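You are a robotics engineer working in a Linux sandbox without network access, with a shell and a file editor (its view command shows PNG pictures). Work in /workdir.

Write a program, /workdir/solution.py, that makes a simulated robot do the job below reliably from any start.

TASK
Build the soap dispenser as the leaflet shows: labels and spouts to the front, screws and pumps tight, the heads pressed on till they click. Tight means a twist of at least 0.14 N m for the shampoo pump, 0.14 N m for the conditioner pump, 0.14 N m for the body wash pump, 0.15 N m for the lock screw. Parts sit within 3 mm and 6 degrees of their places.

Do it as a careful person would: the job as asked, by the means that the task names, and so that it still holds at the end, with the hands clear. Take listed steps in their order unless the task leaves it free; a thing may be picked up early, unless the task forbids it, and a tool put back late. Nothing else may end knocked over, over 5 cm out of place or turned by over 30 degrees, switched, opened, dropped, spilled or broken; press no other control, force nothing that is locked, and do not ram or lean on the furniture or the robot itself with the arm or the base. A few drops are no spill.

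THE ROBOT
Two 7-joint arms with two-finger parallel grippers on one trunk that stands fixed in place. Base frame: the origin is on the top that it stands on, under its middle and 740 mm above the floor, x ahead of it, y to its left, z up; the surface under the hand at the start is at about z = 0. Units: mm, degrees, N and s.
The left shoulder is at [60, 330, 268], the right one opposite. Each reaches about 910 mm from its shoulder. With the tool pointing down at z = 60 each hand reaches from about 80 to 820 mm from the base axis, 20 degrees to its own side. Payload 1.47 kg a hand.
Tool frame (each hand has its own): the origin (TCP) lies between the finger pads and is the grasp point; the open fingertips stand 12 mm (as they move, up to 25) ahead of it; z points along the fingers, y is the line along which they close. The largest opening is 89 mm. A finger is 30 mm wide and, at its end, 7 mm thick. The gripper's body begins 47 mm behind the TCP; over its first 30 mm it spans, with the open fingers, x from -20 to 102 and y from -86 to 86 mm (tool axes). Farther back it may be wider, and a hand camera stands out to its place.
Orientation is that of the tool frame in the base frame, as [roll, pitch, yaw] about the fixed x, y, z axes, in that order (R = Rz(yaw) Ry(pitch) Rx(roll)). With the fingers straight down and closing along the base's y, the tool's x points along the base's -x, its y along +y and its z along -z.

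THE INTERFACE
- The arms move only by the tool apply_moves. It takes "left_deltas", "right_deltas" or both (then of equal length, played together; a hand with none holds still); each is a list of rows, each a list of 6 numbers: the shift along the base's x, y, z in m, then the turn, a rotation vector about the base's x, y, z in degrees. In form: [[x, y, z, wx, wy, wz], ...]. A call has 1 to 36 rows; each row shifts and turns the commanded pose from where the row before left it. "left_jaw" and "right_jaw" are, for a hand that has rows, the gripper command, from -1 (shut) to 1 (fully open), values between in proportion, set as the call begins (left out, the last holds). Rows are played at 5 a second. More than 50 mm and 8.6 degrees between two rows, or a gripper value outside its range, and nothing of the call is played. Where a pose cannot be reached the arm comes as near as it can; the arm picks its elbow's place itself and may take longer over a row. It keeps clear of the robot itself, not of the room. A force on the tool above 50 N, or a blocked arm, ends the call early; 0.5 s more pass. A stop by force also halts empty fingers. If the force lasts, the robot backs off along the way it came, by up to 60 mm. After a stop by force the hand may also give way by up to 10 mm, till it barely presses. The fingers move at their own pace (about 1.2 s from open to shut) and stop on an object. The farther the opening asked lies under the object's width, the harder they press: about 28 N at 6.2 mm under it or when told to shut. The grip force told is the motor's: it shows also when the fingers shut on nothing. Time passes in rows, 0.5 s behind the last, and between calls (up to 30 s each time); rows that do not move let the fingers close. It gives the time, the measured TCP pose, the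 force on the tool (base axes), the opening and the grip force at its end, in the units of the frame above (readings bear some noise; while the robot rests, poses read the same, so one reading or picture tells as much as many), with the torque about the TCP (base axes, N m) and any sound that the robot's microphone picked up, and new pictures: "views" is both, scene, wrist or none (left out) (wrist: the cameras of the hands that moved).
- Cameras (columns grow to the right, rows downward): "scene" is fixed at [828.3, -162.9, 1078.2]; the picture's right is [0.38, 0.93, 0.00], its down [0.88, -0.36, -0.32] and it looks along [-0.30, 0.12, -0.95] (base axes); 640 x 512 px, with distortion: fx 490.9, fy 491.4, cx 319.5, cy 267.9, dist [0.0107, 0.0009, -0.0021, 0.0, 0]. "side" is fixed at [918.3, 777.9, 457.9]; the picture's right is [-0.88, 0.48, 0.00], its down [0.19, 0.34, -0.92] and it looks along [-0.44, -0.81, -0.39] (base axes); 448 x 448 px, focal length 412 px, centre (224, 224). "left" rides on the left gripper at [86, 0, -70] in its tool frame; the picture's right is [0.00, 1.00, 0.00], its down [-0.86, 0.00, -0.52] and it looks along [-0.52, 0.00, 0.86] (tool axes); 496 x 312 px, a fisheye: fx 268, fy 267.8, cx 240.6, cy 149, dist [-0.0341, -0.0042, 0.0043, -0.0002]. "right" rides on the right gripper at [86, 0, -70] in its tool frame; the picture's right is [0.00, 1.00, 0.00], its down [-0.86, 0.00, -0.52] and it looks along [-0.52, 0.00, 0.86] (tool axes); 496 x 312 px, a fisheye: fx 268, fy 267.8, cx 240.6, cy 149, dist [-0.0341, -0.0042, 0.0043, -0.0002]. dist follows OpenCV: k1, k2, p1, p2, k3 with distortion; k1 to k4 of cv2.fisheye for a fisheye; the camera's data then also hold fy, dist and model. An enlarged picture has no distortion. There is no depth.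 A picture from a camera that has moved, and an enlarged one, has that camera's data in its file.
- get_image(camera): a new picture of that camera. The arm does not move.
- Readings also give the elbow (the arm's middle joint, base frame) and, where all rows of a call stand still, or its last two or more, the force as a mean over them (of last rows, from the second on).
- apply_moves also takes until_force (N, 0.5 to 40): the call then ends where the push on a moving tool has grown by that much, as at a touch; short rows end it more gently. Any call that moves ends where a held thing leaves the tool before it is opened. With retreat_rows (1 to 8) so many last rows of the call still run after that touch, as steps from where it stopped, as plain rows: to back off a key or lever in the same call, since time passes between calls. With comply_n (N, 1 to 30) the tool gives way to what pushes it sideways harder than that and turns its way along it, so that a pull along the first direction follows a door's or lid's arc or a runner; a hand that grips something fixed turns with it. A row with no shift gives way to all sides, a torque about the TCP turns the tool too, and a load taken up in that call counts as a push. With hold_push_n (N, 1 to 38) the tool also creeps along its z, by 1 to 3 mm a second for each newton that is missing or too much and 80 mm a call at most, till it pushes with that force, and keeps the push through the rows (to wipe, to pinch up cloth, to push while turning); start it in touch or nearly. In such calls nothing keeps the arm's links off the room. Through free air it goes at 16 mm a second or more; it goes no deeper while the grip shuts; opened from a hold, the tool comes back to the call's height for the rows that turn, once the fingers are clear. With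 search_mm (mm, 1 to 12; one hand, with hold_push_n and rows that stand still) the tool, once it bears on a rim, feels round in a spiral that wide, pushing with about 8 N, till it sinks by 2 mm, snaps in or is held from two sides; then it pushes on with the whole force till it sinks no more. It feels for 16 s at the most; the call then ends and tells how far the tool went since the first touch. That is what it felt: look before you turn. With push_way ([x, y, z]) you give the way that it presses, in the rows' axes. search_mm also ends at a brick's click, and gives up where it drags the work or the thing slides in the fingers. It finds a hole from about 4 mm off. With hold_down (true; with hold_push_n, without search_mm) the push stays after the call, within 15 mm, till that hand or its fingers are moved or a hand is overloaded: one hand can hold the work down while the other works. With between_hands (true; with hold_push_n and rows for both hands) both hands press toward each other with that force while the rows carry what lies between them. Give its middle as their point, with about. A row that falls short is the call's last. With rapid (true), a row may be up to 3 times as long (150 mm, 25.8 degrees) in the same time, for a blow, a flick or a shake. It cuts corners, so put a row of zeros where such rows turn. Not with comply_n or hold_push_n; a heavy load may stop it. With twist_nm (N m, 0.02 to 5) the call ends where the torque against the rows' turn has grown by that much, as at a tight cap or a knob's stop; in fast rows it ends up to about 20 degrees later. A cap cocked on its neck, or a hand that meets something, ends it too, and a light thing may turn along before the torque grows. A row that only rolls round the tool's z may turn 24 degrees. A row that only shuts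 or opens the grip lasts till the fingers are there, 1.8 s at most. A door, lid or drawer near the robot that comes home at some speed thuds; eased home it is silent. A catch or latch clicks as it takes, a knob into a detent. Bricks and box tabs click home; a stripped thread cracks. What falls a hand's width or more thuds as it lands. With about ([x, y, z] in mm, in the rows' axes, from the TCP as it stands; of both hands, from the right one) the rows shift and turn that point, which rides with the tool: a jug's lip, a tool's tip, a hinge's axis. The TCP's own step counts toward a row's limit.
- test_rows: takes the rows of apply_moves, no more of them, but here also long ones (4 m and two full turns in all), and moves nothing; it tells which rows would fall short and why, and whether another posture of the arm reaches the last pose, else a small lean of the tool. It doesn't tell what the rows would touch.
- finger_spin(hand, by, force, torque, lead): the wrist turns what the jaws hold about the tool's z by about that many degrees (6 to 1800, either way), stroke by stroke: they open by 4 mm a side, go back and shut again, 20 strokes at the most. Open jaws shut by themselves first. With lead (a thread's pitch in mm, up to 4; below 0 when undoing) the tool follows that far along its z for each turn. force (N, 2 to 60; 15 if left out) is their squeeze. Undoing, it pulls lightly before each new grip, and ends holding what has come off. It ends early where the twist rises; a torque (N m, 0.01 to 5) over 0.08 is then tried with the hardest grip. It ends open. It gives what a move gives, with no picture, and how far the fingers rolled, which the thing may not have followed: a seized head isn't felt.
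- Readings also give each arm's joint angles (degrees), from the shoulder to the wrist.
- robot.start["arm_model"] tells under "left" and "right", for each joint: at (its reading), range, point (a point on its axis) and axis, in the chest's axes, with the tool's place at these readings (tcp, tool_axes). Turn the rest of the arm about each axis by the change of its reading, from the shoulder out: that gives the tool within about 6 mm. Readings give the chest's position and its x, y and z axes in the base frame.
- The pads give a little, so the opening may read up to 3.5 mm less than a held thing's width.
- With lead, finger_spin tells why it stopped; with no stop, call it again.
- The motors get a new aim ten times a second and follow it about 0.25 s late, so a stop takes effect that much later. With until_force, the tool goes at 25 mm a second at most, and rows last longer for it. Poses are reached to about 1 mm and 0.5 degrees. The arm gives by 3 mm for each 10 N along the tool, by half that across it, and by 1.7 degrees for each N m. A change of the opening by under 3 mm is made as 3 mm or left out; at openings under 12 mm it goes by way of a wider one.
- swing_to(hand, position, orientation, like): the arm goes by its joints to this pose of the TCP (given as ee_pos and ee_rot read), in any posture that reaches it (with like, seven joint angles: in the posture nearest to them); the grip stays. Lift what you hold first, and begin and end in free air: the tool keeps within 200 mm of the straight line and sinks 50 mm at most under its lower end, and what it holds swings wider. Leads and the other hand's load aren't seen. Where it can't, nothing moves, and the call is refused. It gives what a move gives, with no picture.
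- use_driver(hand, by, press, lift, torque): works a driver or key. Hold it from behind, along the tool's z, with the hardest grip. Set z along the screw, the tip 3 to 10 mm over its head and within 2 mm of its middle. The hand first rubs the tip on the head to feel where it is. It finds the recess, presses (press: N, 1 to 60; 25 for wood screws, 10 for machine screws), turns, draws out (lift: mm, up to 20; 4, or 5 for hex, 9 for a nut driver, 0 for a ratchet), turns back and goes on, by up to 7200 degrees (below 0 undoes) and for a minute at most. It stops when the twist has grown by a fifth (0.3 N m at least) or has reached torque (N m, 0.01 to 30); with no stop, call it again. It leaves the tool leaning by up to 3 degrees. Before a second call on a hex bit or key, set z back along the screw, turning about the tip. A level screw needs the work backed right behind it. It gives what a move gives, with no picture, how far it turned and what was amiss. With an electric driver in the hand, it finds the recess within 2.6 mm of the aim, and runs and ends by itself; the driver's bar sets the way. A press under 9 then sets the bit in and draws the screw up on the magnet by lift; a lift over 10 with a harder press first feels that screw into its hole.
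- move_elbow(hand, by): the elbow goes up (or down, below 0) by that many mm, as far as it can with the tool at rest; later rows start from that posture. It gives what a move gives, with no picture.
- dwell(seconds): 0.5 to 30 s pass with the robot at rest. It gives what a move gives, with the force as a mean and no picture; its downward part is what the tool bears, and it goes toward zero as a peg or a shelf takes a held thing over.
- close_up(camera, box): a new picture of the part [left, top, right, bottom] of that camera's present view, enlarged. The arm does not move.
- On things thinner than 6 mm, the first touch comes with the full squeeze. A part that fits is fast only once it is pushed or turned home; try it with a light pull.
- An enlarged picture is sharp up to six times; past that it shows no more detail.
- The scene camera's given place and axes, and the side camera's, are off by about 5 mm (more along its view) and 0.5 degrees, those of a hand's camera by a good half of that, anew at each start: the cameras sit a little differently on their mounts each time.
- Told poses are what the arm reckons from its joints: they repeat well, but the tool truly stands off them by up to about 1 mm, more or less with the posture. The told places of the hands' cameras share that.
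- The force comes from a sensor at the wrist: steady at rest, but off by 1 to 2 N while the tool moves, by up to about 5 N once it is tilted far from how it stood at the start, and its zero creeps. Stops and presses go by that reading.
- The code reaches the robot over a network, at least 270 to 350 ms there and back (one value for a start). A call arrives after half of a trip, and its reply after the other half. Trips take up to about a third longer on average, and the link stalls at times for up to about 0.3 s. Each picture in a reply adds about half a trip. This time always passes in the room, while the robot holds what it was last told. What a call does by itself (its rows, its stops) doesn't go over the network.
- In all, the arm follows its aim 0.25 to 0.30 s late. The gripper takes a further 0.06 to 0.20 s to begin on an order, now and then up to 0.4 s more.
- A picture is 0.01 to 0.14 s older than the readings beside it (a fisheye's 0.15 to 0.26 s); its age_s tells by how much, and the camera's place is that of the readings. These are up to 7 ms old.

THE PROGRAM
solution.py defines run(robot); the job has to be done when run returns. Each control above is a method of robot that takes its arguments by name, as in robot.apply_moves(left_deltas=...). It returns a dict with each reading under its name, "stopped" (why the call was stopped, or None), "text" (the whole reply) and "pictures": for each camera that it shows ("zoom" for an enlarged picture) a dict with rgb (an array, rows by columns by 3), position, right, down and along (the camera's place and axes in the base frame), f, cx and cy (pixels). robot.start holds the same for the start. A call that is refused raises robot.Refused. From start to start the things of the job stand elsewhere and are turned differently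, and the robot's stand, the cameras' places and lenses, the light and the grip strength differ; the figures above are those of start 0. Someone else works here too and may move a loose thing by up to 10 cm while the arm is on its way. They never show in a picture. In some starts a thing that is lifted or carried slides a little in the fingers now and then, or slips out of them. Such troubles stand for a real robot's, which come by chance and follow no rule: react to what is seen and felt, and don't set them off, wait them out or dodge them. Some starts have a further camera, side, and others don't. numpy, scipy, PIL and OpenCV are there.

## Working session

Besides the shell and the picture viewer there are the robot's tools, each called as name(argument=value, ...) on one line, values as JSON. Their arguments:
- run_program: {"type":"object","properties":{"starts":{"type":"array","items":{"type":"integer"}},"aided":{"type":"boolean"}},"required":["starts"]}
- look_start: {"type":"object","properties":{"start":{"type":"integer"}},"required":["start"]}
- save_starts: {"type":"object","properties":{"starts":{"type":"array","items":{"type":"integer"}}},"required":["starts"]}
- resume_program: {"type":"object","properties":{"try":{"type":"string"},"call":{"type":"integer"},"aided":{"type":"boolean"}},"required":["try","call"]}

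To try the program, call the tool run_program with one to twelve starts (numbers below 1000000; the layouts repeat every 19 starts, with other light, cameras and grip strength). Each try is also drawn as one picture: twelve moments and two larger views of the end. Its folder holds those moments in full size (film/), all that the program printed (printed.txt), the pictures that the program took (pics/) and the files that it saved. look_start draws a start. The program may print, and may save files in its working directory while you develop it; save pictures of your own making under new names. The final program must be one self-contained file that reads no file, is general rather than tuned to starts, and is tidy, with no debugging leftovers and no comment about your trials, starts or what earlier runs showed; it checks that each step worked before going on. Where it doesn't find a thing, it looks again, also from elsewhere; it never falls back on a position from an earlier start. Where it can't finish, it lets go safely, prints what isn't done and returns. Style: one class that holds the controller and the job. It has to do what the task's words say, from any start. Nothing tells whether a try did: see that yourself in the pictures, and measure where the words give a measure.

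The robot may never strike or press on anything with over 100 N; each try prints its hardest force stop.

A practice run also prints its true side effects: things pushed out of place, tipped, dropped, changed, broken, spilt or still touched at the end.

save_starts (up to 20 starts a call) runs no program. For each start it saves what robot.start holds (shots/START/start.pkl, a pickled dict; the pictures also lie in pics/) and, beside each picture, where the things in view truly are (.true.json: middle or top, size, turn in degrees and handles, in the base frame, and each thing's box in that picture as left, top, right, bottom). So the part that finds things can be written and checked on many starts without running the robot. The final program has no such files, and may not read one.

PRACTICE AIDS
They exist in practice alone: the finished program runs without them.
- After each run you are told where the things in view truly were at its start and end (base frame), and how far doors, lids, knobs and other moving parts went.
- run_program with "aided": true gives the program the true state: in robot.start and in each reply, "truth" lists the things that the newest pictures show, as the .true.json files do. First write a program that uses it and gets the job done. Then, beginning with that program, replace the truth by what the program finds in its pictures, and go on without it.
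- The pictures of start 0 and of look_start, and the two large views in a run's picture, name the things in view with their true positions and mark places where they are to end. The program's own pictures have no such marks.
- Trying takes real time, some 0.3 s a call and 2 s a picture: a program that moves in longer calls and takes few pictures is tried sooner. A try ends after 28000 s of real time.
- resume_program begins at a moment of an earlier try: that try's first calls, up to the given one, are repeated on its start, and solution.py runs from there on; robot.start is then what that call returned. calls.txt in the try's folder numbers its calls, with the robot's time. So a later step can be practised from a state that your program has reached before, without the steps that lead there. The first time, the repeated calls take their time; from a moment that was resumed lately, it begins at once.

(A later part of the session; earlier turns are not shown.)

View /tmp/m.png

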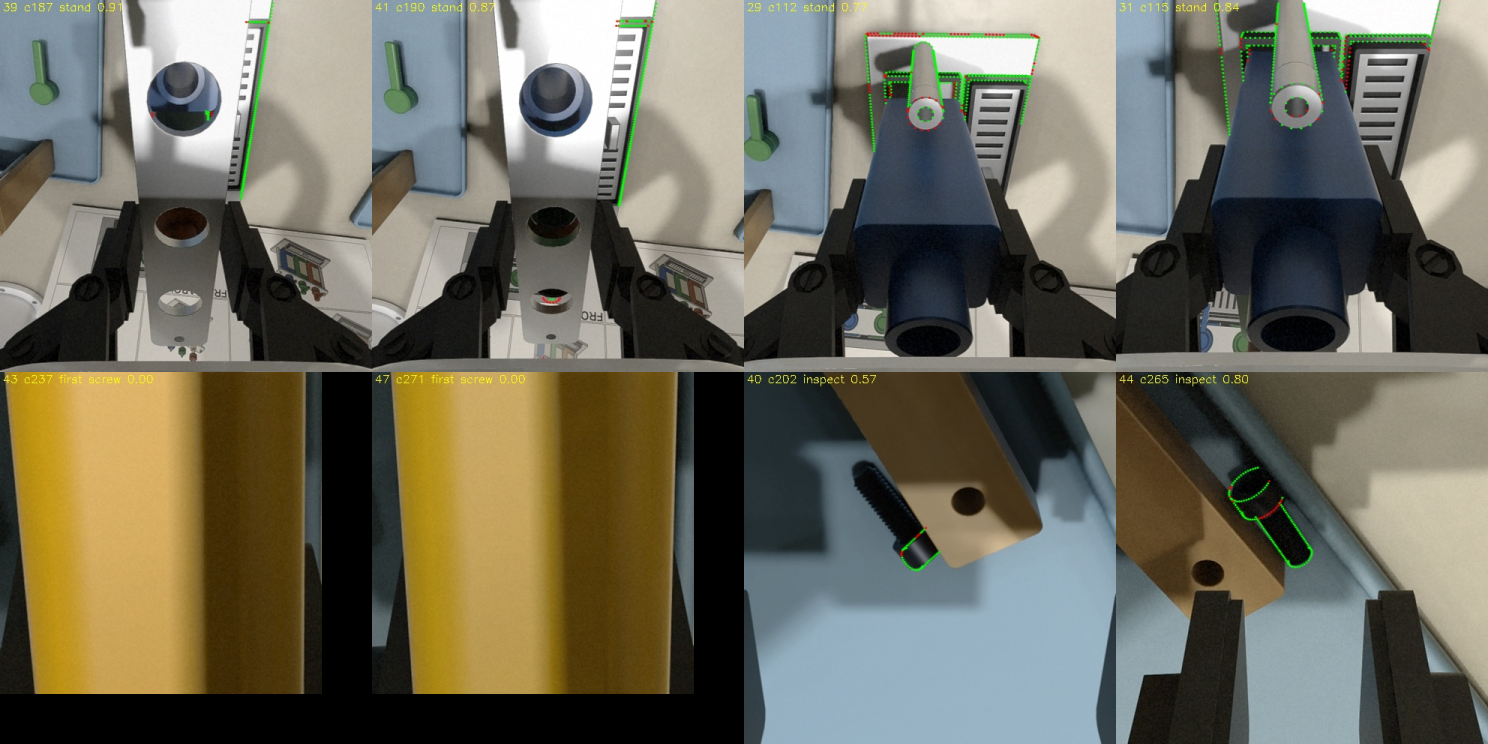

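```bash
cd /workdir; cat src/a_geom.py src/c_parts.py
```

```text
"""Builds the soap dispenser of the leaflet with two arms.

Every part is a small solid model whose edges are fitted to pictures. The scene camera tells
roughly where things are; the hand cameras, calibrated on the stand, measure each part before it
is gripped, again in the fingers, and the place where it goes. Lengths are mm, angles degrees.
"""
import math
from collections import namedtuple
from functools import lru_cache, partial
from itertools import product

import cv2
import numpy as np
from scipy.fft import fft2, ifft2
from scipy.optimize import least_squares
from scipy.spatial.transform import Rotation


# ---------------------------------------------------------------- poses (4 x 4 matrices)

def shift(x=0.0, y=0.0, z=0.0):
    pose = np.eye(4)
    pose[:3, 3] = x, y, z
    return pose


def turn(x=0.0, y=0.0, z=0.0):
    pose = np.eye(4)
    pose[:3, :3] = Rotation.from_rotvec([x, y, z], degrees=True).as_matrix()
    return pose


def flat(x, y, z, yaw):
    return shift(x, y, z) @ turn(z=yaw)


def nudge(step):
    """The pose for six numbers: a shift and a rotation vector."""
    return shift(*step[:3]) @ turn(*step[3:])


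def inv(pose):
    return np.linalg.inv(pose)


def apply(pose, points):
    return np.asarray(points, float) @ pose[:3, :3].T + pose[:3, 3]


def heading(vector):
    return math.degrees(math.atan2(vector[1], vector[0]))


def yaw_of(pose):
    return heading(pose[:, 0])


def lean_of(pose):
    return math.degrees(math.acos(np.clip(pose[2, 2], -1, 1)))


def wrap(angle, period=360.0):
    return (angle + period / 2) % period - period / 2


def apart(a, b):
    """The distance of two poses, seen from above."""
    return float(np.linalg.norm(a[:2, 3] - b[:2, 3]))


def differ(a, b, distance, angle):
    error = inv(a) @ b
    return (np.linalg.norm(error[:3, 3]) > distance
            or Rotation.from_matrix(error[:3, :3]).magnitude() > math.radians(angle))


def downward(yaw, pitch=0.0):
    """The tool pointing down with its camera toward yaw; pitch swings the fingers that way."""
    return turn(z=yaw) @ turn(x=180) @ turn(y=pitch)



# ---------------------------------------------------------------- the parts

TRAY_FLOOR = 4.0
PLATE, POST_TOP, PAN_FLOOR, NECK_TOP, STEM_TOP = 10.0, 115.0, 4.0, 126.0, 139.0
POCKET_Y, POCKET_PITCH, POST_X, PAN_Y = 20.0, 62.0, 104.0, -34.0
COLOURS = ("orange", "green", "blue")  # from left to right, as on the leaflet
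CHROMAS = {"orange": (0.39, -0.48), "green": (-0.37, -0.31), "blue": (-0.40, 0.45), "yellow": (0.22, -1.07)}

# Models stand on z = 0 with their front toward -y; a head's spout points along x.
STAND = (Solid(229.3, 118.9, 1, 0, PLATE, 0, 0.5),
         Solid(179.9, 53.8, 1.5, PLATE, 19.8, 0, POCKET_Y),
         *(Solid(47.3, 47.3, 0.1, PLATE, 19.9, k * POCKET_PITCH, POCKET_Y, "hole") for k in (-1, 0, 1)),
         Solid(177.3, 47.2, 1.5, PLATE, 13, 0, PAN_Y), Solid(171.1, 41.1, 0.1, PLATE, 13, 0, PAN_Y, "hole"),
         *(rod(13.9, PLATE, POST_TOP, k * POST_X, POCKET_Y) for k in (-1, 1)),
         *(rod(6, POST_TOP, POST_TOP, k * POST_X, POCKET_Y, "mark") for k in (-1, 1)))
PAN = (Solid(169.8, 39.8, 2, 0, 14), Solid(164.2, 34.3, 0.1, PAN_FLOOR, 14, 0, 0, "hole"))
GRID = (Solid(161.8, 32, 1.5, 0, 3), Solid(24, 7.7, 1.5, 3, 23),
        *(Solid(4.5, 21.9, 0.1, 3, 3, side * (21.9 + 10.5 * k), 0, "mark") for side in (-1, 1) for k in range(6)))
FLASK = (Solid(45.8, 45.8, 4.9, 0.7, 104.7), rod(24.8, 104.7, NECK_TOP), rod(17.4, NECK_TOP, NECK_TOP, kind="mark"))
YOKE = (Solid(227.4, 39.7, 8.2, 0, 6), *(rod(27, 0, 6, k * POCKET_PITCH, 0, "hole") for k in (-1, 0, 1)),
        *(rod(7.3, 0, 6, k * POST_X, 0, "hole") for k in (-1, 1)))
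SCREW = (rod(5.9, 0.3, 18), rod(9.8, 18, 23.5))
PUMP = (rod(4.2, 0, 82), rod(13, 92, 105), rod(32.8, 105.4, 121.2), rod(30, 123, 123, kind="mark"),
        rod(7.3, 123, 137.5), rod(5, STEM_TOP, STEM_TOP, kind="mark"))
HEAD = (rod(22, 0, 16), rod(19, 17.8, 17.8, kind="mark"), Solid(36, 7.9, 1.5, 12.5, 16, 28, 0))
KEY = (rod(5.6, 0, 94), Solid(55.5, 17.5, 4, 94.3, 110.3))
RIM = (Solid(280, 270, 10, 0, 11.5), Solid(270, 260, 5, TRAY_FLOOR, 11.5, 0, 0, "hole"))
FLASK_TRAY = (*RIM, *(Solid(8, 78, 0.5, TRAY_FLOOR, 14, k * 85) for k in (-1, 1)))
BLOCK, HOLDER = (20, -108), (90, -108)  # where a tray holds the screws and the key
PUMP_TRAY = (*RIM, Solid(171, 38, 1, 111, 116, 0, 105), *(Solid(9, 38, 1, TRAY_FLOOR, 111, k * 81, 105) for k in (-1, 1)),
             Solid(71.8, 22, 2, TRAY_FLOOR, 16, *BLOCK), *(rod(6.6, 16, 16, x, -108, "mark") for x in (-2, 42)),
             Solid(31.7, 31.7, 2, TRAY_FLOOR, 44, *HOLDER))

LYING = shift(-11.9, 0, 2.4) @ turn(y=82)  # a screw on its side, its middle over the origin and its head toward x

# Floor: the height at which a part waits. Level: the height of the outline that a search looks
# for. Period: the turn that leaves that outline the same.
Part = namedtuple("Part", "model floor level period colour", defaults=(None,))
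PARTS = {"stand": Part(STAND, 0, 14, 360),
         "pump tray": Part(PUMP_TRAY, 0, 11.5, 180), "flask tray": Part(FLASK_TRAY, 0, 11.5, 180),
         "yoke": Part(YOKE, 14, 6, 180), "grid": Part(GRID, TRAY_FLOOR, 3, 180), "pan": Part(PAN, TRAY_FLOOR, 14, 180),
         "key": Part(KEY, TRAY_FLOOR, 110, 180, "yellow"),
         **{f"{colour} flask": Part(FLASK, TRAY_FLOOR, 104, 90, colour) for colour in COLOURS},
         **{f"{colour} pump": Part(PUMP, 11, 122, 0, colour) for colour in COLOURS},
         **{f"{colour} head": Part(HEAD, TRAY_FLOOR, 17, 360, colour) for colour in COLOURS}}
TRAYS = ("pump tray", "flask tray")
FIXTURES = ("stand", *TRAYS)
SCREWS = ("first screw", "second screw")
TABLE = ((250, 760), (-600, 600))

# The fingers close on this width, with the middle of their ends at this point, turned by one of
# the yaws and leaning by up to pitch. Period: the turn that does not matter to the part's seat.
# Depth: how far the part goes into its seat. Play: how loosely it fits there.
Handling = namedtuple("Handling", "width point yaws pitch period depth play")
HANDLING = {"pan": Handling(2.8, (0, -18.6, 11.5), (0, 180), 10, 180, 3.5, 0.9),
            "grid": Handling(8, (0, 0, 16.5), (0, 180), 10, 180, 10, 1.6),
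            "flask": Handling(46, (0, 0, 69), (0, 180), 12, 360, 10, 1.0),
            "yoke": Handling(40, (0, 0, 6.2), (0, 180), 0, 180, 21, 1.2),
            "screw": Handling(9.8, (0, 0, 24.5), (0,), 24, 30, 11.5, 0.8),
            "key": Handling(17.5, (0, 0, 100), (0, 180), 24, 180, 40, 1.2),
            "pump": Handling(33, (0, 0, 115), (0,), 12, 30, 109, 0.9),
            "head": Handling(22, (0, 0, 8.5), (0, -15, 15, 180, 165, 195), 10, 360, 10, 0.9)}


def kind_of(name):
    return name.split()[-1]


def model_of(name):
    return SCREW if name in SCREWS else PARTS[name].model


def upright(pose):
    return lean_of(pose) < 45


def turned(pose, period):
    """A pose at all the turns about its upright axis that are a period apart."""
    return [pose @ turn(z=spin) for spin in range(0, 360, period if upright(pose) else 360)]


# ---------------------------------------------------------------- the arms

SIDES = {"left": 1, "right": -1}
CAMERA = shift(86.2, 0, -70.35) @ turn(y=-31.15) @ turn(z=90)  # a hand camera in the tool's frame
LONGEST = 640.0  # from a shoulder to its wrist
CORNER = 10.5    # from the middle of a finger's end to the centre of a rounded corner

Hold = namedtuple("Hold", "pose width opening cost")  # the tool in a part's frame


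def fingertip(gap):
    """How far the fingertips stand ahead of the TCP at an opening."""
    return math.sqrt(55 ** 2 - ((gap - 17) / 2) ** 2) - 29.5


@lru_cache(maxsize=None)
def gripper(gap):
    """The hand in the tool's frame: fingers, links, body, the box on its back and, last, the camera."""
    tip = fingertip(gap)
    fingers = (Solid(width, depth, 0.1, tip - back, tip - front, 0, side * (gap + depth) / 2) for side in (-1, 1)
               for width, depth, front, back in ((24, 7, 0, 3), (31, 7, 3, 9), (31, 13.5, 9, 45),
                                                 (26, 30, 45, 58), (18, 46, 58, 85)))
    return (*fingers, Solid(52, 104, 12, -80, -47), Solid(64, 104, 16, -115, -80), Solid(76, 104, 20, -150, -115),
            Solid(24, 40, 0.1, -118, -80, -45), Solid(50, 12, 0.1, -130, -88, 60), Solid(34, 28, 0.1, -98, -66, 95))


def opening_for(width):
    return max(round(width + 10), 14)


def grasp(point, yaw, pitch, width, offset=0.0, roll=0.0):
    """The tool's pose with the fingers' ends, or a place this offset from their middle, at a point.

    Rolled, it stands back as far as its lower finger would sink.
    """
    back = abs(math.tan(math.radians(roll))) * (width / 2 + 8)
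    return shift(*point) @ downward(yaw) @ turn(x=roll) @ turn(y=pitch) @ shift(-offset, 0, 5 - back - fingertip(width))


@lru_cache(maxsize=None)
def holds(kind):
    """The ways to hold a kind of part."""
    width, point, yaws, steepest = HANDLING[kind][:4]
    pitches = np.linspace(-steepest, steepest, 2 * math.ceil(steepest / 12) + 1)
    result = [Hold(grasp(point, yaw, pitch, width, offset), width, opening_for(width), (abs(wrap(yaw, 180)) + abs(offset)) / 30)
              for yaw in yaws for pitch in pitches for offset in ((0, -7, 7) if kind == "head" else (0,))]
    if kind == "screw":
        # A lying screw is pinched with the fingers' lower corners: across its head or from end to end.
        head, middle = (8.7, 0, 5.7), (0, 0, 5.7)
        lying = [(head, 180, pitch, width, -CORNER, 0) for pitch in (45, 52)]
        for pitch, side in [(0, 0)] + [(way * pitch, -way) for pitch in (0, 12, 24) for way in (-1, 1)]:
            lying += [(head, yaw, pitch, width, CORNER * side, roll) for yaw in (0, 180) for roll in (0, -9, 9)]
            lying += [(middle, 90 * way + askew, pitch, 24, (CORNER + 3) * side, roll * way)
                      for way in (-1, 1) for askew in (0, -14, 14) for roll in (0, -9)]
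        result += [Hold(inv(LYING) @ grasp(*grip), grip[3], round(grip[3] + 5),
                        grip[3] / 20 + (abs(grip[5]) + abs(wrap(grip[1], 90))) / 5) for grip in lying]
    return result


def shoulder(hand):
    return np.array([60.0, 330.0 * SIDES[hand], 268.0])


def wrist(hand, pose):
    """Three points along the wrist behind the tool; the last is where the forearm ends."""
    points = apply(pose, [[0, 0, -190], [0, 0, -275], [0, 0, -247]])
    arm = points[2] - shoulder(hand)
    across = arm - (arm @ pose[:3, 2]) * pose[:3, 2]
    points[2] -= 76 * across / np.linalg.norm(across)
    return points


def bearing(hand, pose):
    return heading(pose[:3, 3] - shoulder(hand))


def tool_yaw(pose):
    return heading(pose[:, 1]) + 90


def wrist_turn(hand, pose):
    """How far the tool is turned from the middle of the wrist's range."""
    return wrap(tool_yaw(pose) - bearing(hand, pose))


def strain(hand, pose, gap, rise, reliefs):
    """How awkward it is to come down on a pose from this rise; infinite if the arm cannot.

    The reliefs hold the things round about with a tight, a wide and a broad margin.
    """
    lean, wound = 180 - lean_of(pose), abs(wrist_turn(hand, pose))
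    if lean > 55 or wound > 160 - 0.8 * lean:
        return np.inf
    joints = wrist(hand, pose)
    stretch = max(np.linalg.norm(joints[2] + [0, 0, up] - shoulder(hand)) for up in (0, rise))
    if stretch > LONGEST or headroom(reliefs[2], joints).min() < 55:
        return np.inf
    local = surface(gripper(gap))
    points = apply(pose, local)
    tight, wide = headroom(reliefs[0], points), headroom(reliefs[1], points)
    if tight.min() < 0.2 or wide[local[:, 2] < -30].min() < 2.5:
        return np.inf
    return (wound / 115) ** 4 + (lean / 25) ** 2 + (max(stretch - 580, 0) / 50) ** 2 + 0.02 * (wide < 0).sum()
```

```bash
cd /workdir; sed -n 1,420p src/e_robot.py
```

```text
# ---------------------------------------------------------------- the controller and the job

ATTEMPTS = 4
CRUISE = 140.0  # the hands cross the table above the tallest loose part
TIGHT = 0.24    # the twist that screws and pumps get, N m
DOWN = [0, 0, -1]
SURE = 0.45     # the agreement at which a fit counts

# Heights in the stand's frame: a screw's tip and a pump's foot as they meet the thread, and tight.
SCREW_SET, SCREW_TIGHT = 109.5, 103.0
PUMP_SET, PUMP_TIGHT = 27.0, 18.5
RECESS, SOCKET = 3.0, 10.0  # how deep the key goes into a screw, and a stem into its head

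# Places to try round a seat, the likeliest first: a camera tells less along its view (x) than across.
PECKS = sorted(((i + j / 2, 0.87 * j, 0) for i, j in product(range(-5, 6), repeat=2)),
               key=lambda spot: math.hypot(spot[0] + 0.2, 1.6 * spot[1]))[:23]

# Grip: the part's pose in the tool's frame. It came from origin and goes to place: a pose in the
# frame of what it is mounted on or, for a part that is only set aside, in the base frame.
Load = namedtuple("Load", "hand name grip width origin place aside")

# The steps of one stage may be done in any order.
Step = namedtuple("Step", "stage what part action")


class Failed(Exception):
    """A step did not work."""


class Builder:
    def __init__(self, robot):
        self.robot = robot
        self.state = robot.start
        self.lenses = robot.start["pictures"]
        self.mounts = {camera: np.eye(4) for camera in ("scene", *SIDES)}
        self.tools = {hand: self.reading(hand) for hand in SIDES}  # steadier than single readings
        self.tint = None
        self.places = {}   # the pose of every known thing that is not in a hand or on the stand
        self.mounted = {}  # the poses of the mounted parts in the stand's frame
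        self.load = None
        self.tries = 23

    # ---- moving

    def call(self, control, **arguments):
        reply = getattr(self.robot, control)(**arguments)
        if "left_ee_pos" in reply:
            self.state = reply
        return reply

    def reading(self, hand):
        pose = shift(*self.state[f"{hand}_ee_pos"])
        pose[:3, :3] = Rotation.from_euler("xyz", self.state[f"{hand}_ee_rot"], degrees=True).as_matrix()
        return pose

    def gap(self, hand):
        return self.state[f"{hand}_finger_gap"]

    def play(self, hand, rows, opening=None, **options):
        """Plays rows (mm and degrees) in as many calls as it takes; tells whether all were played."""
        aim = self.tools[hand]
        for row in rows:
            aim = shift(*(aim[:3, 3] + row[:3])) @ turn(*row[3:]) @ shift(*-aim[:3, 3]) @ aim
        rows = (np.array(rows) / [1000, 1000, 1000, 1, 1, 1]).tolist()
        if opening is not None:
            options[f"{hand}_jaw"] = float(np.clip(opening / 44.5 - 1, -1, 1))
        for first in range(0, len(rows), 36):
            stopped = self.call("apply_moves", **{f"{hand}_deltas": rows[first:first + 36]}, **options)["stopped"]
            if stopped:
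                break
        self.tools[hand] = self.reading(hand) if stopped or differ(aim, self.reading(hand), 1.8, 0.8) else aim
        if self.load and opening is None and abs(self.gap(self.load.hand) - self.load.width) > 4 - 2 * (self.load.width < 8):
            name, self.load = self.load.name, None
            raise Failed(f"the {name} slipped out of the fingers")
        return not stopped

    def move(self, hand, *poses, step=40.0, rest=2, **options):
        """Goes through the poses in straight lines and rests."""
        rows, start = [], self.tools[hand]
        for pose in poses:
            way = pose[:3, 3] - start[:3, 3]
            twist = Rotation.from_matrix(pose[:3, :3] @ start[:3, :3].T).as_rotvec(degrees=True)
            count = max(1, math.ceil(max(np.linalg.norm(way) / step, np.linalg.norm(twist) / 8.4)))
            rows += [np.append(way, twist) / count] * count
            start = pose
        return self.play(hand, rows + [np.zeros(6)] * rest, **options)

    def reach(self, hand, *poses, **options):
        """Goes through free air to the last of the poses, and makes sure that it got there."""
        for way in (poses, poses[-1:]):
            if not self.move(hand, *way, **options):
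                raise Failed(f"the {hand} hand was stopped: {self.state['stopped']}")
            if not differ(self.tools[hand], poses[-1], 1, 0.5):
                return
        raise Failed(f"the {hand} hand does not reach {poses[-1][:3, 3].round()}")

    def rise(self, hand, height, step=12.0):
        self.move(hand, shift(z=height) @ self.tools[hand], step=step, rest=0)

    def lower(self, hand, goal, force=4.0, step=1.5, beyond=2.0):
        """Goes down to a pose and a little farther, till it touches; gives how far above it that was."""
        self.move(hand, shift(z=-beyond) @ goal, step=step, rest=1, until_force=force)
        return self.reading(hand)[2, 3] - goal[2, 3]

    def peck(self, hand, goal, spot, lift):
        """Goes up a little and down again to a spot beside the goal; gives how far above it that touched."""
        aim, height = shift(*apply(turn(z=tool_yaw(goal)), spot)) @ goal, self.tools[hand][2, 3] + lift
        self.move(hand, shift(z=lift) @ self.tools[hand], shift(z=height - aim[2, 3]) @ aim, step=3, rest=1)
        return self.lower(hand, aim, 3, step=1.0)

    def click(self, hand, force):
        """Presses straight down with this force; tells whether something clicked."""
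        self.move(hand, shift(z=-34) @ self.tools[hand], step=2, until_force=force)
        self.note("click", force, self.state.get("heard"))
        return bool(self.state.get("heard"))

    def jaws(self, hand, opening):
        self.play(hand, np.zeros((3, 6)), opening)

    def travel(self, hand, goal, opening=None, stay_high=False):
        """Goes to a pose over everything in the way, with the other arm aside."""
        for other in SIDES:
            if other != hand and differ(self.tools[other], self.berth(other), 30, 20):
                self.park(other)
        self.cross(hand, goal, opening, stay_high)

    def berth(self, hand):
        return shift(330, 540 * SIDES[hand], 330) @ downward(38 * SIDES[hand])

    def park(self, hand):
        if differ(self.tools[hand], self.berth(hand), 30, 20):
            self.cross(hand, self.berth(hand), stay_high=True)

    def cross(self, hand, goal, opening=None, stay_high=False):
        """Goes up, over and down to a pose, turning the way that suits the wrist."""
        self.raise_elbow(hand)
        start = self.tools[hand]
        wound = SIDES[hand] * self.state[f"{hand}_joint angles"][6]
        wound += wrap(wrist_turn(hand, start) - wound)
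        spin = wrist_turn(hand, goal) - wound + wrap(bearing(hand, goal) - bearing(hand, start))
        lean = Rotation.from_matrix(start[:3, :3].T @ (turn(z=-spin) @ goal)[:3, :3]).as_rotvec(degrees=True)
        count = max(1, math.ceil(max(apart(start, goal) / 39, (abs(spin) + np.linalg.norm(lean)) / 8.2)))
        poses = []
        for share in np.linspace(0, 1, count + 1):
            pose = turn(z=share * spin) @ start @ turn(*(share * lean))
            pose[:3, 3] = start[:3, 3] + share * (goal[:3, 3] - start[:3, 3])
            poses.append(pose)
        needs = self.safe_heights(hand, poses, opening, CRUISE if apart(start, goal) > 90 else 0)
        for pose, need in zip(poses, np.minimum(np.maximum.accumulate(needs), np.maximum.accumulate(needs[::-1])[::-1])):
            pose[2, 3] = need
        self.reach(hand, *poses, *([] if stay_high else [goal]), step=48, opening=opening)

    def raise_elbow(self, hand):
        """Keeps the elbow over the arm's line, or the shoulder would wind itself up."""
        aside = apply(turn(z=-bearing(hand, self.tools[hand])), self.state[f"{hand}_elbow"] - shoulder(hand))[1]
        if abs(aside) > 85:
            self.call("move_elbow", hand=hand, by=100)
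            self.tools[hand] = self.reading(hand)

    def safe_heights(self, hand, poses, opening, lowest):
        """For each pose the TCP's height at which the hand and its load pass over the things nearby."""
        local = [surface(gripper(round(gap))) for gap in (self.gap(hand), opening) if gap is not None]
        margin = 15
        if self.load and self.load.hand == hand:
            local, margin = [*local, apply(self.load.grip, surface(model_of(self.load.name)))], 30
        near, broad = (relief(self.obstacles(), by) for by in (25, 60))
        heights = []
        for pose in poses:
            points = apply(pose, np.vstack(local))
            heights.append(pose[2, 3] + max(0, margin - headroom(near, points).min(), lowest - points[:, 2].min(),
                                            60 - headroom(broad, wrist(hand, pose)).min()))
        return np.array(heights)

    # ---- what is where

    def pose_of(self, name):
        return self.places["stand"] @ self.mounted[name] if name in self.mounted else self.places[name]

    def world(self, without=None):
        """The known things outside the hands as models and poses."""
        return [(model_of(name), self.pose_of(name)) for name in (*self.places, *self.mounted) if name != without]

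    def obstacles(self, without=None):
        """The known things, and the room behind and beside the trays, which the hands leave alone."""
        things = self.world(without)
        if all(tray in self.places for tray in TRAYS):
            (back, _), (right, left) = self.area(*TRAYS, margin=25)
            behind = tuple(Solid(28, left - right, 1, 0, 40 * k, 14 - 28 * k, (left + right) / 2) for k in range(1, 8))
            beside = tuple(Solid(500, 200, 1, 0, 120, 100, y) for y in (right - 105, left + 105))
            things.append((behind + beside, shift(back)))
        return things

    def area(self, *names, margin):
        """The bounds in x and in y of some things."""
        points = np.vstack([apply(self.pose_of(name), surface(model_of(name))) for name in names])
        return tuple(zip(points.min(0)[:2] - margin, points.max(0)[:2] + margin))

    def nearer_hand(self, pose):
        return "left" if pose[1, 3] > 0 else "right"

    # ---- seeing

    def look(self, camera, *things, margin):
        """A view that shows the things (models and poses) and a margin round them as large as it can."""
        points = np.vstack([apply(pose, surface(grown(model, margin))) for model, pose in things])
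        lens = self.lenses[camera]
        told = self.tools[camera] @ CAMERA if camera in SIDES else camera_pose(lens)
        pixels = project(lens, points, told @ self.mounts[camera])
        size = np.array(lens["rgb"].shape[1::-1])
        low, high = np.clip(pixels.min(0), 0, size), np.clip(pixels.max(0), 0, size)
        if camera in SIDES and (high - low).max() > size[1]:
            picture = self.call("get_image", camera=camera)["pictures"][camera]
        else:
            half = np.maximum((high - low) / 2, size[0] / 12)
            middle = np.clip((low + high) / 2, half, size - half)
            box = [int(round(value)) for value in (*(middle - half), *(middle + half))]
            picture = self.call("close_up", camera=camera, box=box)["pictures"]["zoom"]
            picture = shrunk(picture, np.linalg.norm(points.mean(0) - told[:3, 3]) / picture["f"] / 0.12)
        if camera not in SIDES:
            return make_view(picture, self.mounts[camera])
        self.tools[camera] = camera_pose(picture) @ inv(CAMERA)
        hand = grown(gripper(round(self.gap(camera)))[:-2], 1.2)
        return make_view(picture, self.mounts[camera], [(hand, self.tools[camera])])

    def look_from(self, hand, yaw, ahead, height, model, pose, margin):
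        """A view of a thing from the side toward yaw, with the tool so far that way and so high."""
        arm = apply(flat(*pose[:2, 3], 0, yaw), [ahead, 0, 0])[:2] - shoulder(hand)[:2]
        place = shoulder(hand)[:2] + arm * min(1, 655 / np.linalg.norm(arm))
        self.travel(hand, shift(*place, height) @ downward(yaw), stay_high=True)
        return self.look(hand, (model, pose), margin=margin)

    def overview(self):
        """The table as the scene camera sees it with both arms aside, in three enlarged views."""
        for hand in SIDES:
            self.park(hand)
        return [self.look("scene", ((Solid(420, 400, 1, 0, 100),), shift(510, y)), margin=0) for y in (-340, 0, 340)]

    def scout(self, area):
        """An area of the table as the hand cameras see it from high above."""
        (back, front), (right, left) = area
        views = []
        for y in np.linspace(right + 90, left - 90, math.ceil((left - right) / 240)):
            pose = shift((back + front) / 2, y)
            views.append(self.look_from(self.nearer_hand(pose), 0, 90, 290, RIM, pose, 100))
        return views

    def floors(self):
        return relief([(model_of(name), self.pose_of(name)) for name in (*FIXTURES, *self.mounted) if name != "yoke"], 0)

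    def find(self, views, name, area):
        """The best place for a thing in the views, and how well they bear it out."""
        part = PARTS[name]
        poses = search(views, part, area, self.tint)
        if name == "pump tray":
            poses = [pose for each in poses[:4] for pose in turned(each, 180)]
        if name in self.places:
            poses.append(self.places[name].copy())
        floors = None if name in FIXTURES else self.floors()
        fits = []
        for pose in poses:
            if name in FIXTURES:
                pose, score = fit(views, part.model, pose, (4, 4, 9, 0, 0, 1.5), step=2.0)
            else:
                under = ground(floors, apply(pose, surface(grown(part.model[:1], -2)))).max()
                pose[2, 3] = under if under < 15 else part.floor
                pose, score = fit(views, part.model, pose, (4.5, 4.5, 0, 0, 0, 4 * bool(part.period)), step=1.5)
            if part.colour:
                score *= min(1, colour_share(views, part, pose, self.tint) / 0.3)
            fits.append((flat(*pose[:2, 3], 0, yaw_of(pose)) if name in FIXTURES else pose, score * self.vacant(name, pose)))
        self.note("find", name, fits)
        return best_of(fits)

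    def vacant(self, name, pose):
        """Whether no other thing of its like is known to lie at this pose."""
        like = FIXTURES if name in FIXTURES else ("stand", "yoke", "grid", "pan")
        return name not in like or all(apart(self.places[other], pose) > (150 if name in FIXTURES else 30)
                                       for other in like if other != name and other in self.places)

    def locate(self, views, name):
        """Finds a thing in the views, first on the trays; tells whether it did."""
        for area in ([] if name in FIXTURES else [self.area(*TRAYS, margin=0)]) + [TABLE]:
            pose, score = self.find(views, name, area)
            if score > SURE:
                self.places[name] = pose
                return True
        return False

    def seek(self, views, name):
        """Finds a thing in the views or else with the hand cameras."""
        if not self.locate(views, name) and not self.locate(self.scout(((330, 690), (-540, 540))), name):
            raise Failed(f"the {name} is not to be found")

    def survey(self):
        """Finds everything but the screws, and how the cameras sit."""
        views = self.overview()
        for name in FIXTURES:
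            self.seek(views, name)
        self.calibrate("scene", FIXTURES, [views], 9)
        rough, self.tint = self.places["stand"], table_tint(views, self.places["stand"])
        for hand in SIDES:
            stand = self.places["stand"]
            close = [self.look_from(hand, bearing(hand, stand) + spin, 40, height, STAND, stand, 10)
                     for spin, height in ((-115, 175), (-40, 215), (40, 165), (115, 190))]
            self.places["stand"] = fit(close, STAND, stand, (24, 24, 0, 0, 0, 3), step=3.0)[0]
            self.calibrate(hand, ["stand"], [[view] for view in close], 8)
        correction = self.places["stand"] @ inv(rough)
        for view in views:
            view["pose"] = correction @ view["pose"]
        self.mounts["scene"] = inv(views[0]["told"]) @ views[0]["pose"]
        for name in TRAYS:
            self.places[name] = correction @ self.places[name]
        for name in PARTS:
            if name not in FIXTURES:
                self.seek(views, name)

    def calibrate(self, camera, names, groups, span):
        """Finds how a camera sits from things on the table; each group of views is from one place."""
        for spans, step in (((span, span, span, 0, 0, 1), 2.0), ((1, 1, 1, 0, 0, 0.5), 1.0)):
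            sightings = []
            for name in names:
                model, seen = model_of(name), []
                for views in groups:
                    pose = fit(views, model, self.places[name], spans, step=step)[0]
                    view = max(views, key=lambda each: len(visible_edges(each, model, pose, 8.0)[0]))
                    seen.append((view, refine(views, model, pose, pose, (2, 2, 2, 1, 1, 1))))
                sightings.append((model, seen))
            self.mounts[camera], poses = calibrate(sightings)
            self.places.update(zip(names, poses))
            for view in sum(groups, []):
                view["pose"] = view["told"] @ self.mounts[camera]
        scores = [agreement(views, STAND, self.places["stand"]) for views in groups]
        self.note("calibrated", camera, self.mounts[camera], self.places["stand"], scores)
        if min(scores) < SURE:
            raise Failed(f"the {camera} camera does not show the stand where it was")

    def note(self, *arguments):
        pass

    def find_screws(self):
        """Finds the screws that are not yet mounted, standing or lying."""
        for name in SCREWS:
            self.places.pop(name, None)
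        missing, found = [name for name in SCREWS if name not in self.mounted], []
        block = apply(self.places["pump tray"], [*BLOCK, 17])
        for views, area in ((self.overview, self.area("pump tray", margin=60)), (self.overview, TABLE),
                            (lambda: self.scout(self.area("pump tray", margin=0)), self.area("pump tray", margin=60))):
            for spot in dark_spots(views(), area, block, self.world(), self.tint)[:5]:
                if all(apart(shift(*spot), pose @ shift(z=12)) > 15 for pose in found):
                    pose, score = self.inspect(spot)
                    found += [pose] * (score > SURE)
                    self.places.update(zip(missing, sorted(found, key=lean_of)))
                    if len(found) == len(missing):
                        return
        raise Failed("a screw is not to be found")

    def inspect(self, spot):
        """The pose of a screw near a spot as seen from two sides, and how well it is borne out."""
        spot = shift(*spot[:2])
        hand = self.nearer_hand(shift(y=100) @ spot)
        views = [self.look_from(hand, bearing(hand, spot) + spin, 10, 75, (rod(60, 0, 30),), spot, 4) for spin in (-60, 60)]
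        if apart(spot, self.places["pump tray"]) < 170:
            self.measure(views, "pump tray", (4, 4, 0, 0, 0, 0.3))
        under = ground(self.floors(), spot[None, :3, 3])[0]
        floor, others = under if under < 11 else TRAY_FLOOR, self.world()
        starts = [flat(*spot[:2, 3], floor, yaw) @ LYING for yaw in range(0, 360, 30)]
        fits = [fit(views, SCREW, start, (8.5, 8.5, 0, 0, 0, 15 * (not upright(start))), others, 1.2)
                for start in (shift(z=floor) @ spot, *starts)]
        self.note("inspect", [(pose, score, blackness(views, pose, others)) for pose, score in fits])
        return best_of((pose, score * blackness(views, pose, others)) for pose, score in fits)

    def face_front(self, name):
        """Turns a flask's known pose so that its front is the side with the label."""
        hand = self.nearer_hand(self.places[name])
        *faces, last = sorted(turned(self.places[name], 90), key=lambda pose: pose[0, 1])
        for pose in faces:
            view = self.look_from(hand, yaw_of(pose) - 90, 45, 185, FLASK, pose, 10)
            pose, score = fit([view], FLASK, pose, (8, 8, 0, 0, 0, 4), self.world(name))
            if score < SURE:
                raise Failed(f"the {name} is not where it was")
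            if shows_label(view, pose):
                break
        else:
            pose = last
        self.places[name] = pose

    def measure(self, views, name, spans):
        """Corrects a thing's known pose if the views show it near there; tells whether they do."""
        others = self.world(name)
        if self.load:
            others.append((model_of(self.load.name), self.tools[self.load.hand] @ self.load.grip))
        pose, score = fit(views, model_of(name), self.pose_of(name), spans, others, max(1.0, max(spans[:3]) / 7))
        if score > SURE and name in self.mounted:
            self.mounted[name] = inv(self.places["stand"]) @ pose
        elif score > SURE:
            self.places[name] = pose
        return score > SURE

    def expect(self, views, name, spans):
        if not self.measure(views, name, spans):
            raise Failed(f"the {name} is not where it should be")

    def check_load(self, view, widely):
        """Measures how the held part sits in the fingers, where it may have slid."""
        hand, name, grip, width = self.load[:4]
        model, pose, others = model_of(name), self.tools[hand] @ grip, self.world()
        pads = self.tools[hand] @ shift(z=fingertip(width) - 5)
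        snug = (1.0, 0.5, 0.15, 0.4, 0.6, 0.5)
        pose, score = fit([view], model, pose, snug, others, pivot=pads)
        steps = [(0, 0, z, 0, tilt, 0) for z in (0, 12, 24) for tilt in (0, -12, 12)] if widely else [np.zeros(6)]
        slid, better = best_of(fit([view], model, stepped(pose, pads, step), (7, 0.4, 6, 0.3, 6, 0.3), others, 1.2, pads)
                               for step in steps)
        if better > max(score + 0.08, SURE) and differ(pose, slid, 1.5, 2.5):
            self.note("slid", name, inv(pose) @ slid, score, better)
            pose, score = slid, better
        # Most parts sit in the fingers just as they were measured before, unless they clearly moved.
        moved = np.linalg.norm(apply(pose - self.tools[hand] @ grip, surface(model)), axis=1).max()
        self.note("moved", round(moved, 1))
        if score > SURE and (moved > 2.8 or kind_of(name) in ("screw", "key")):
```

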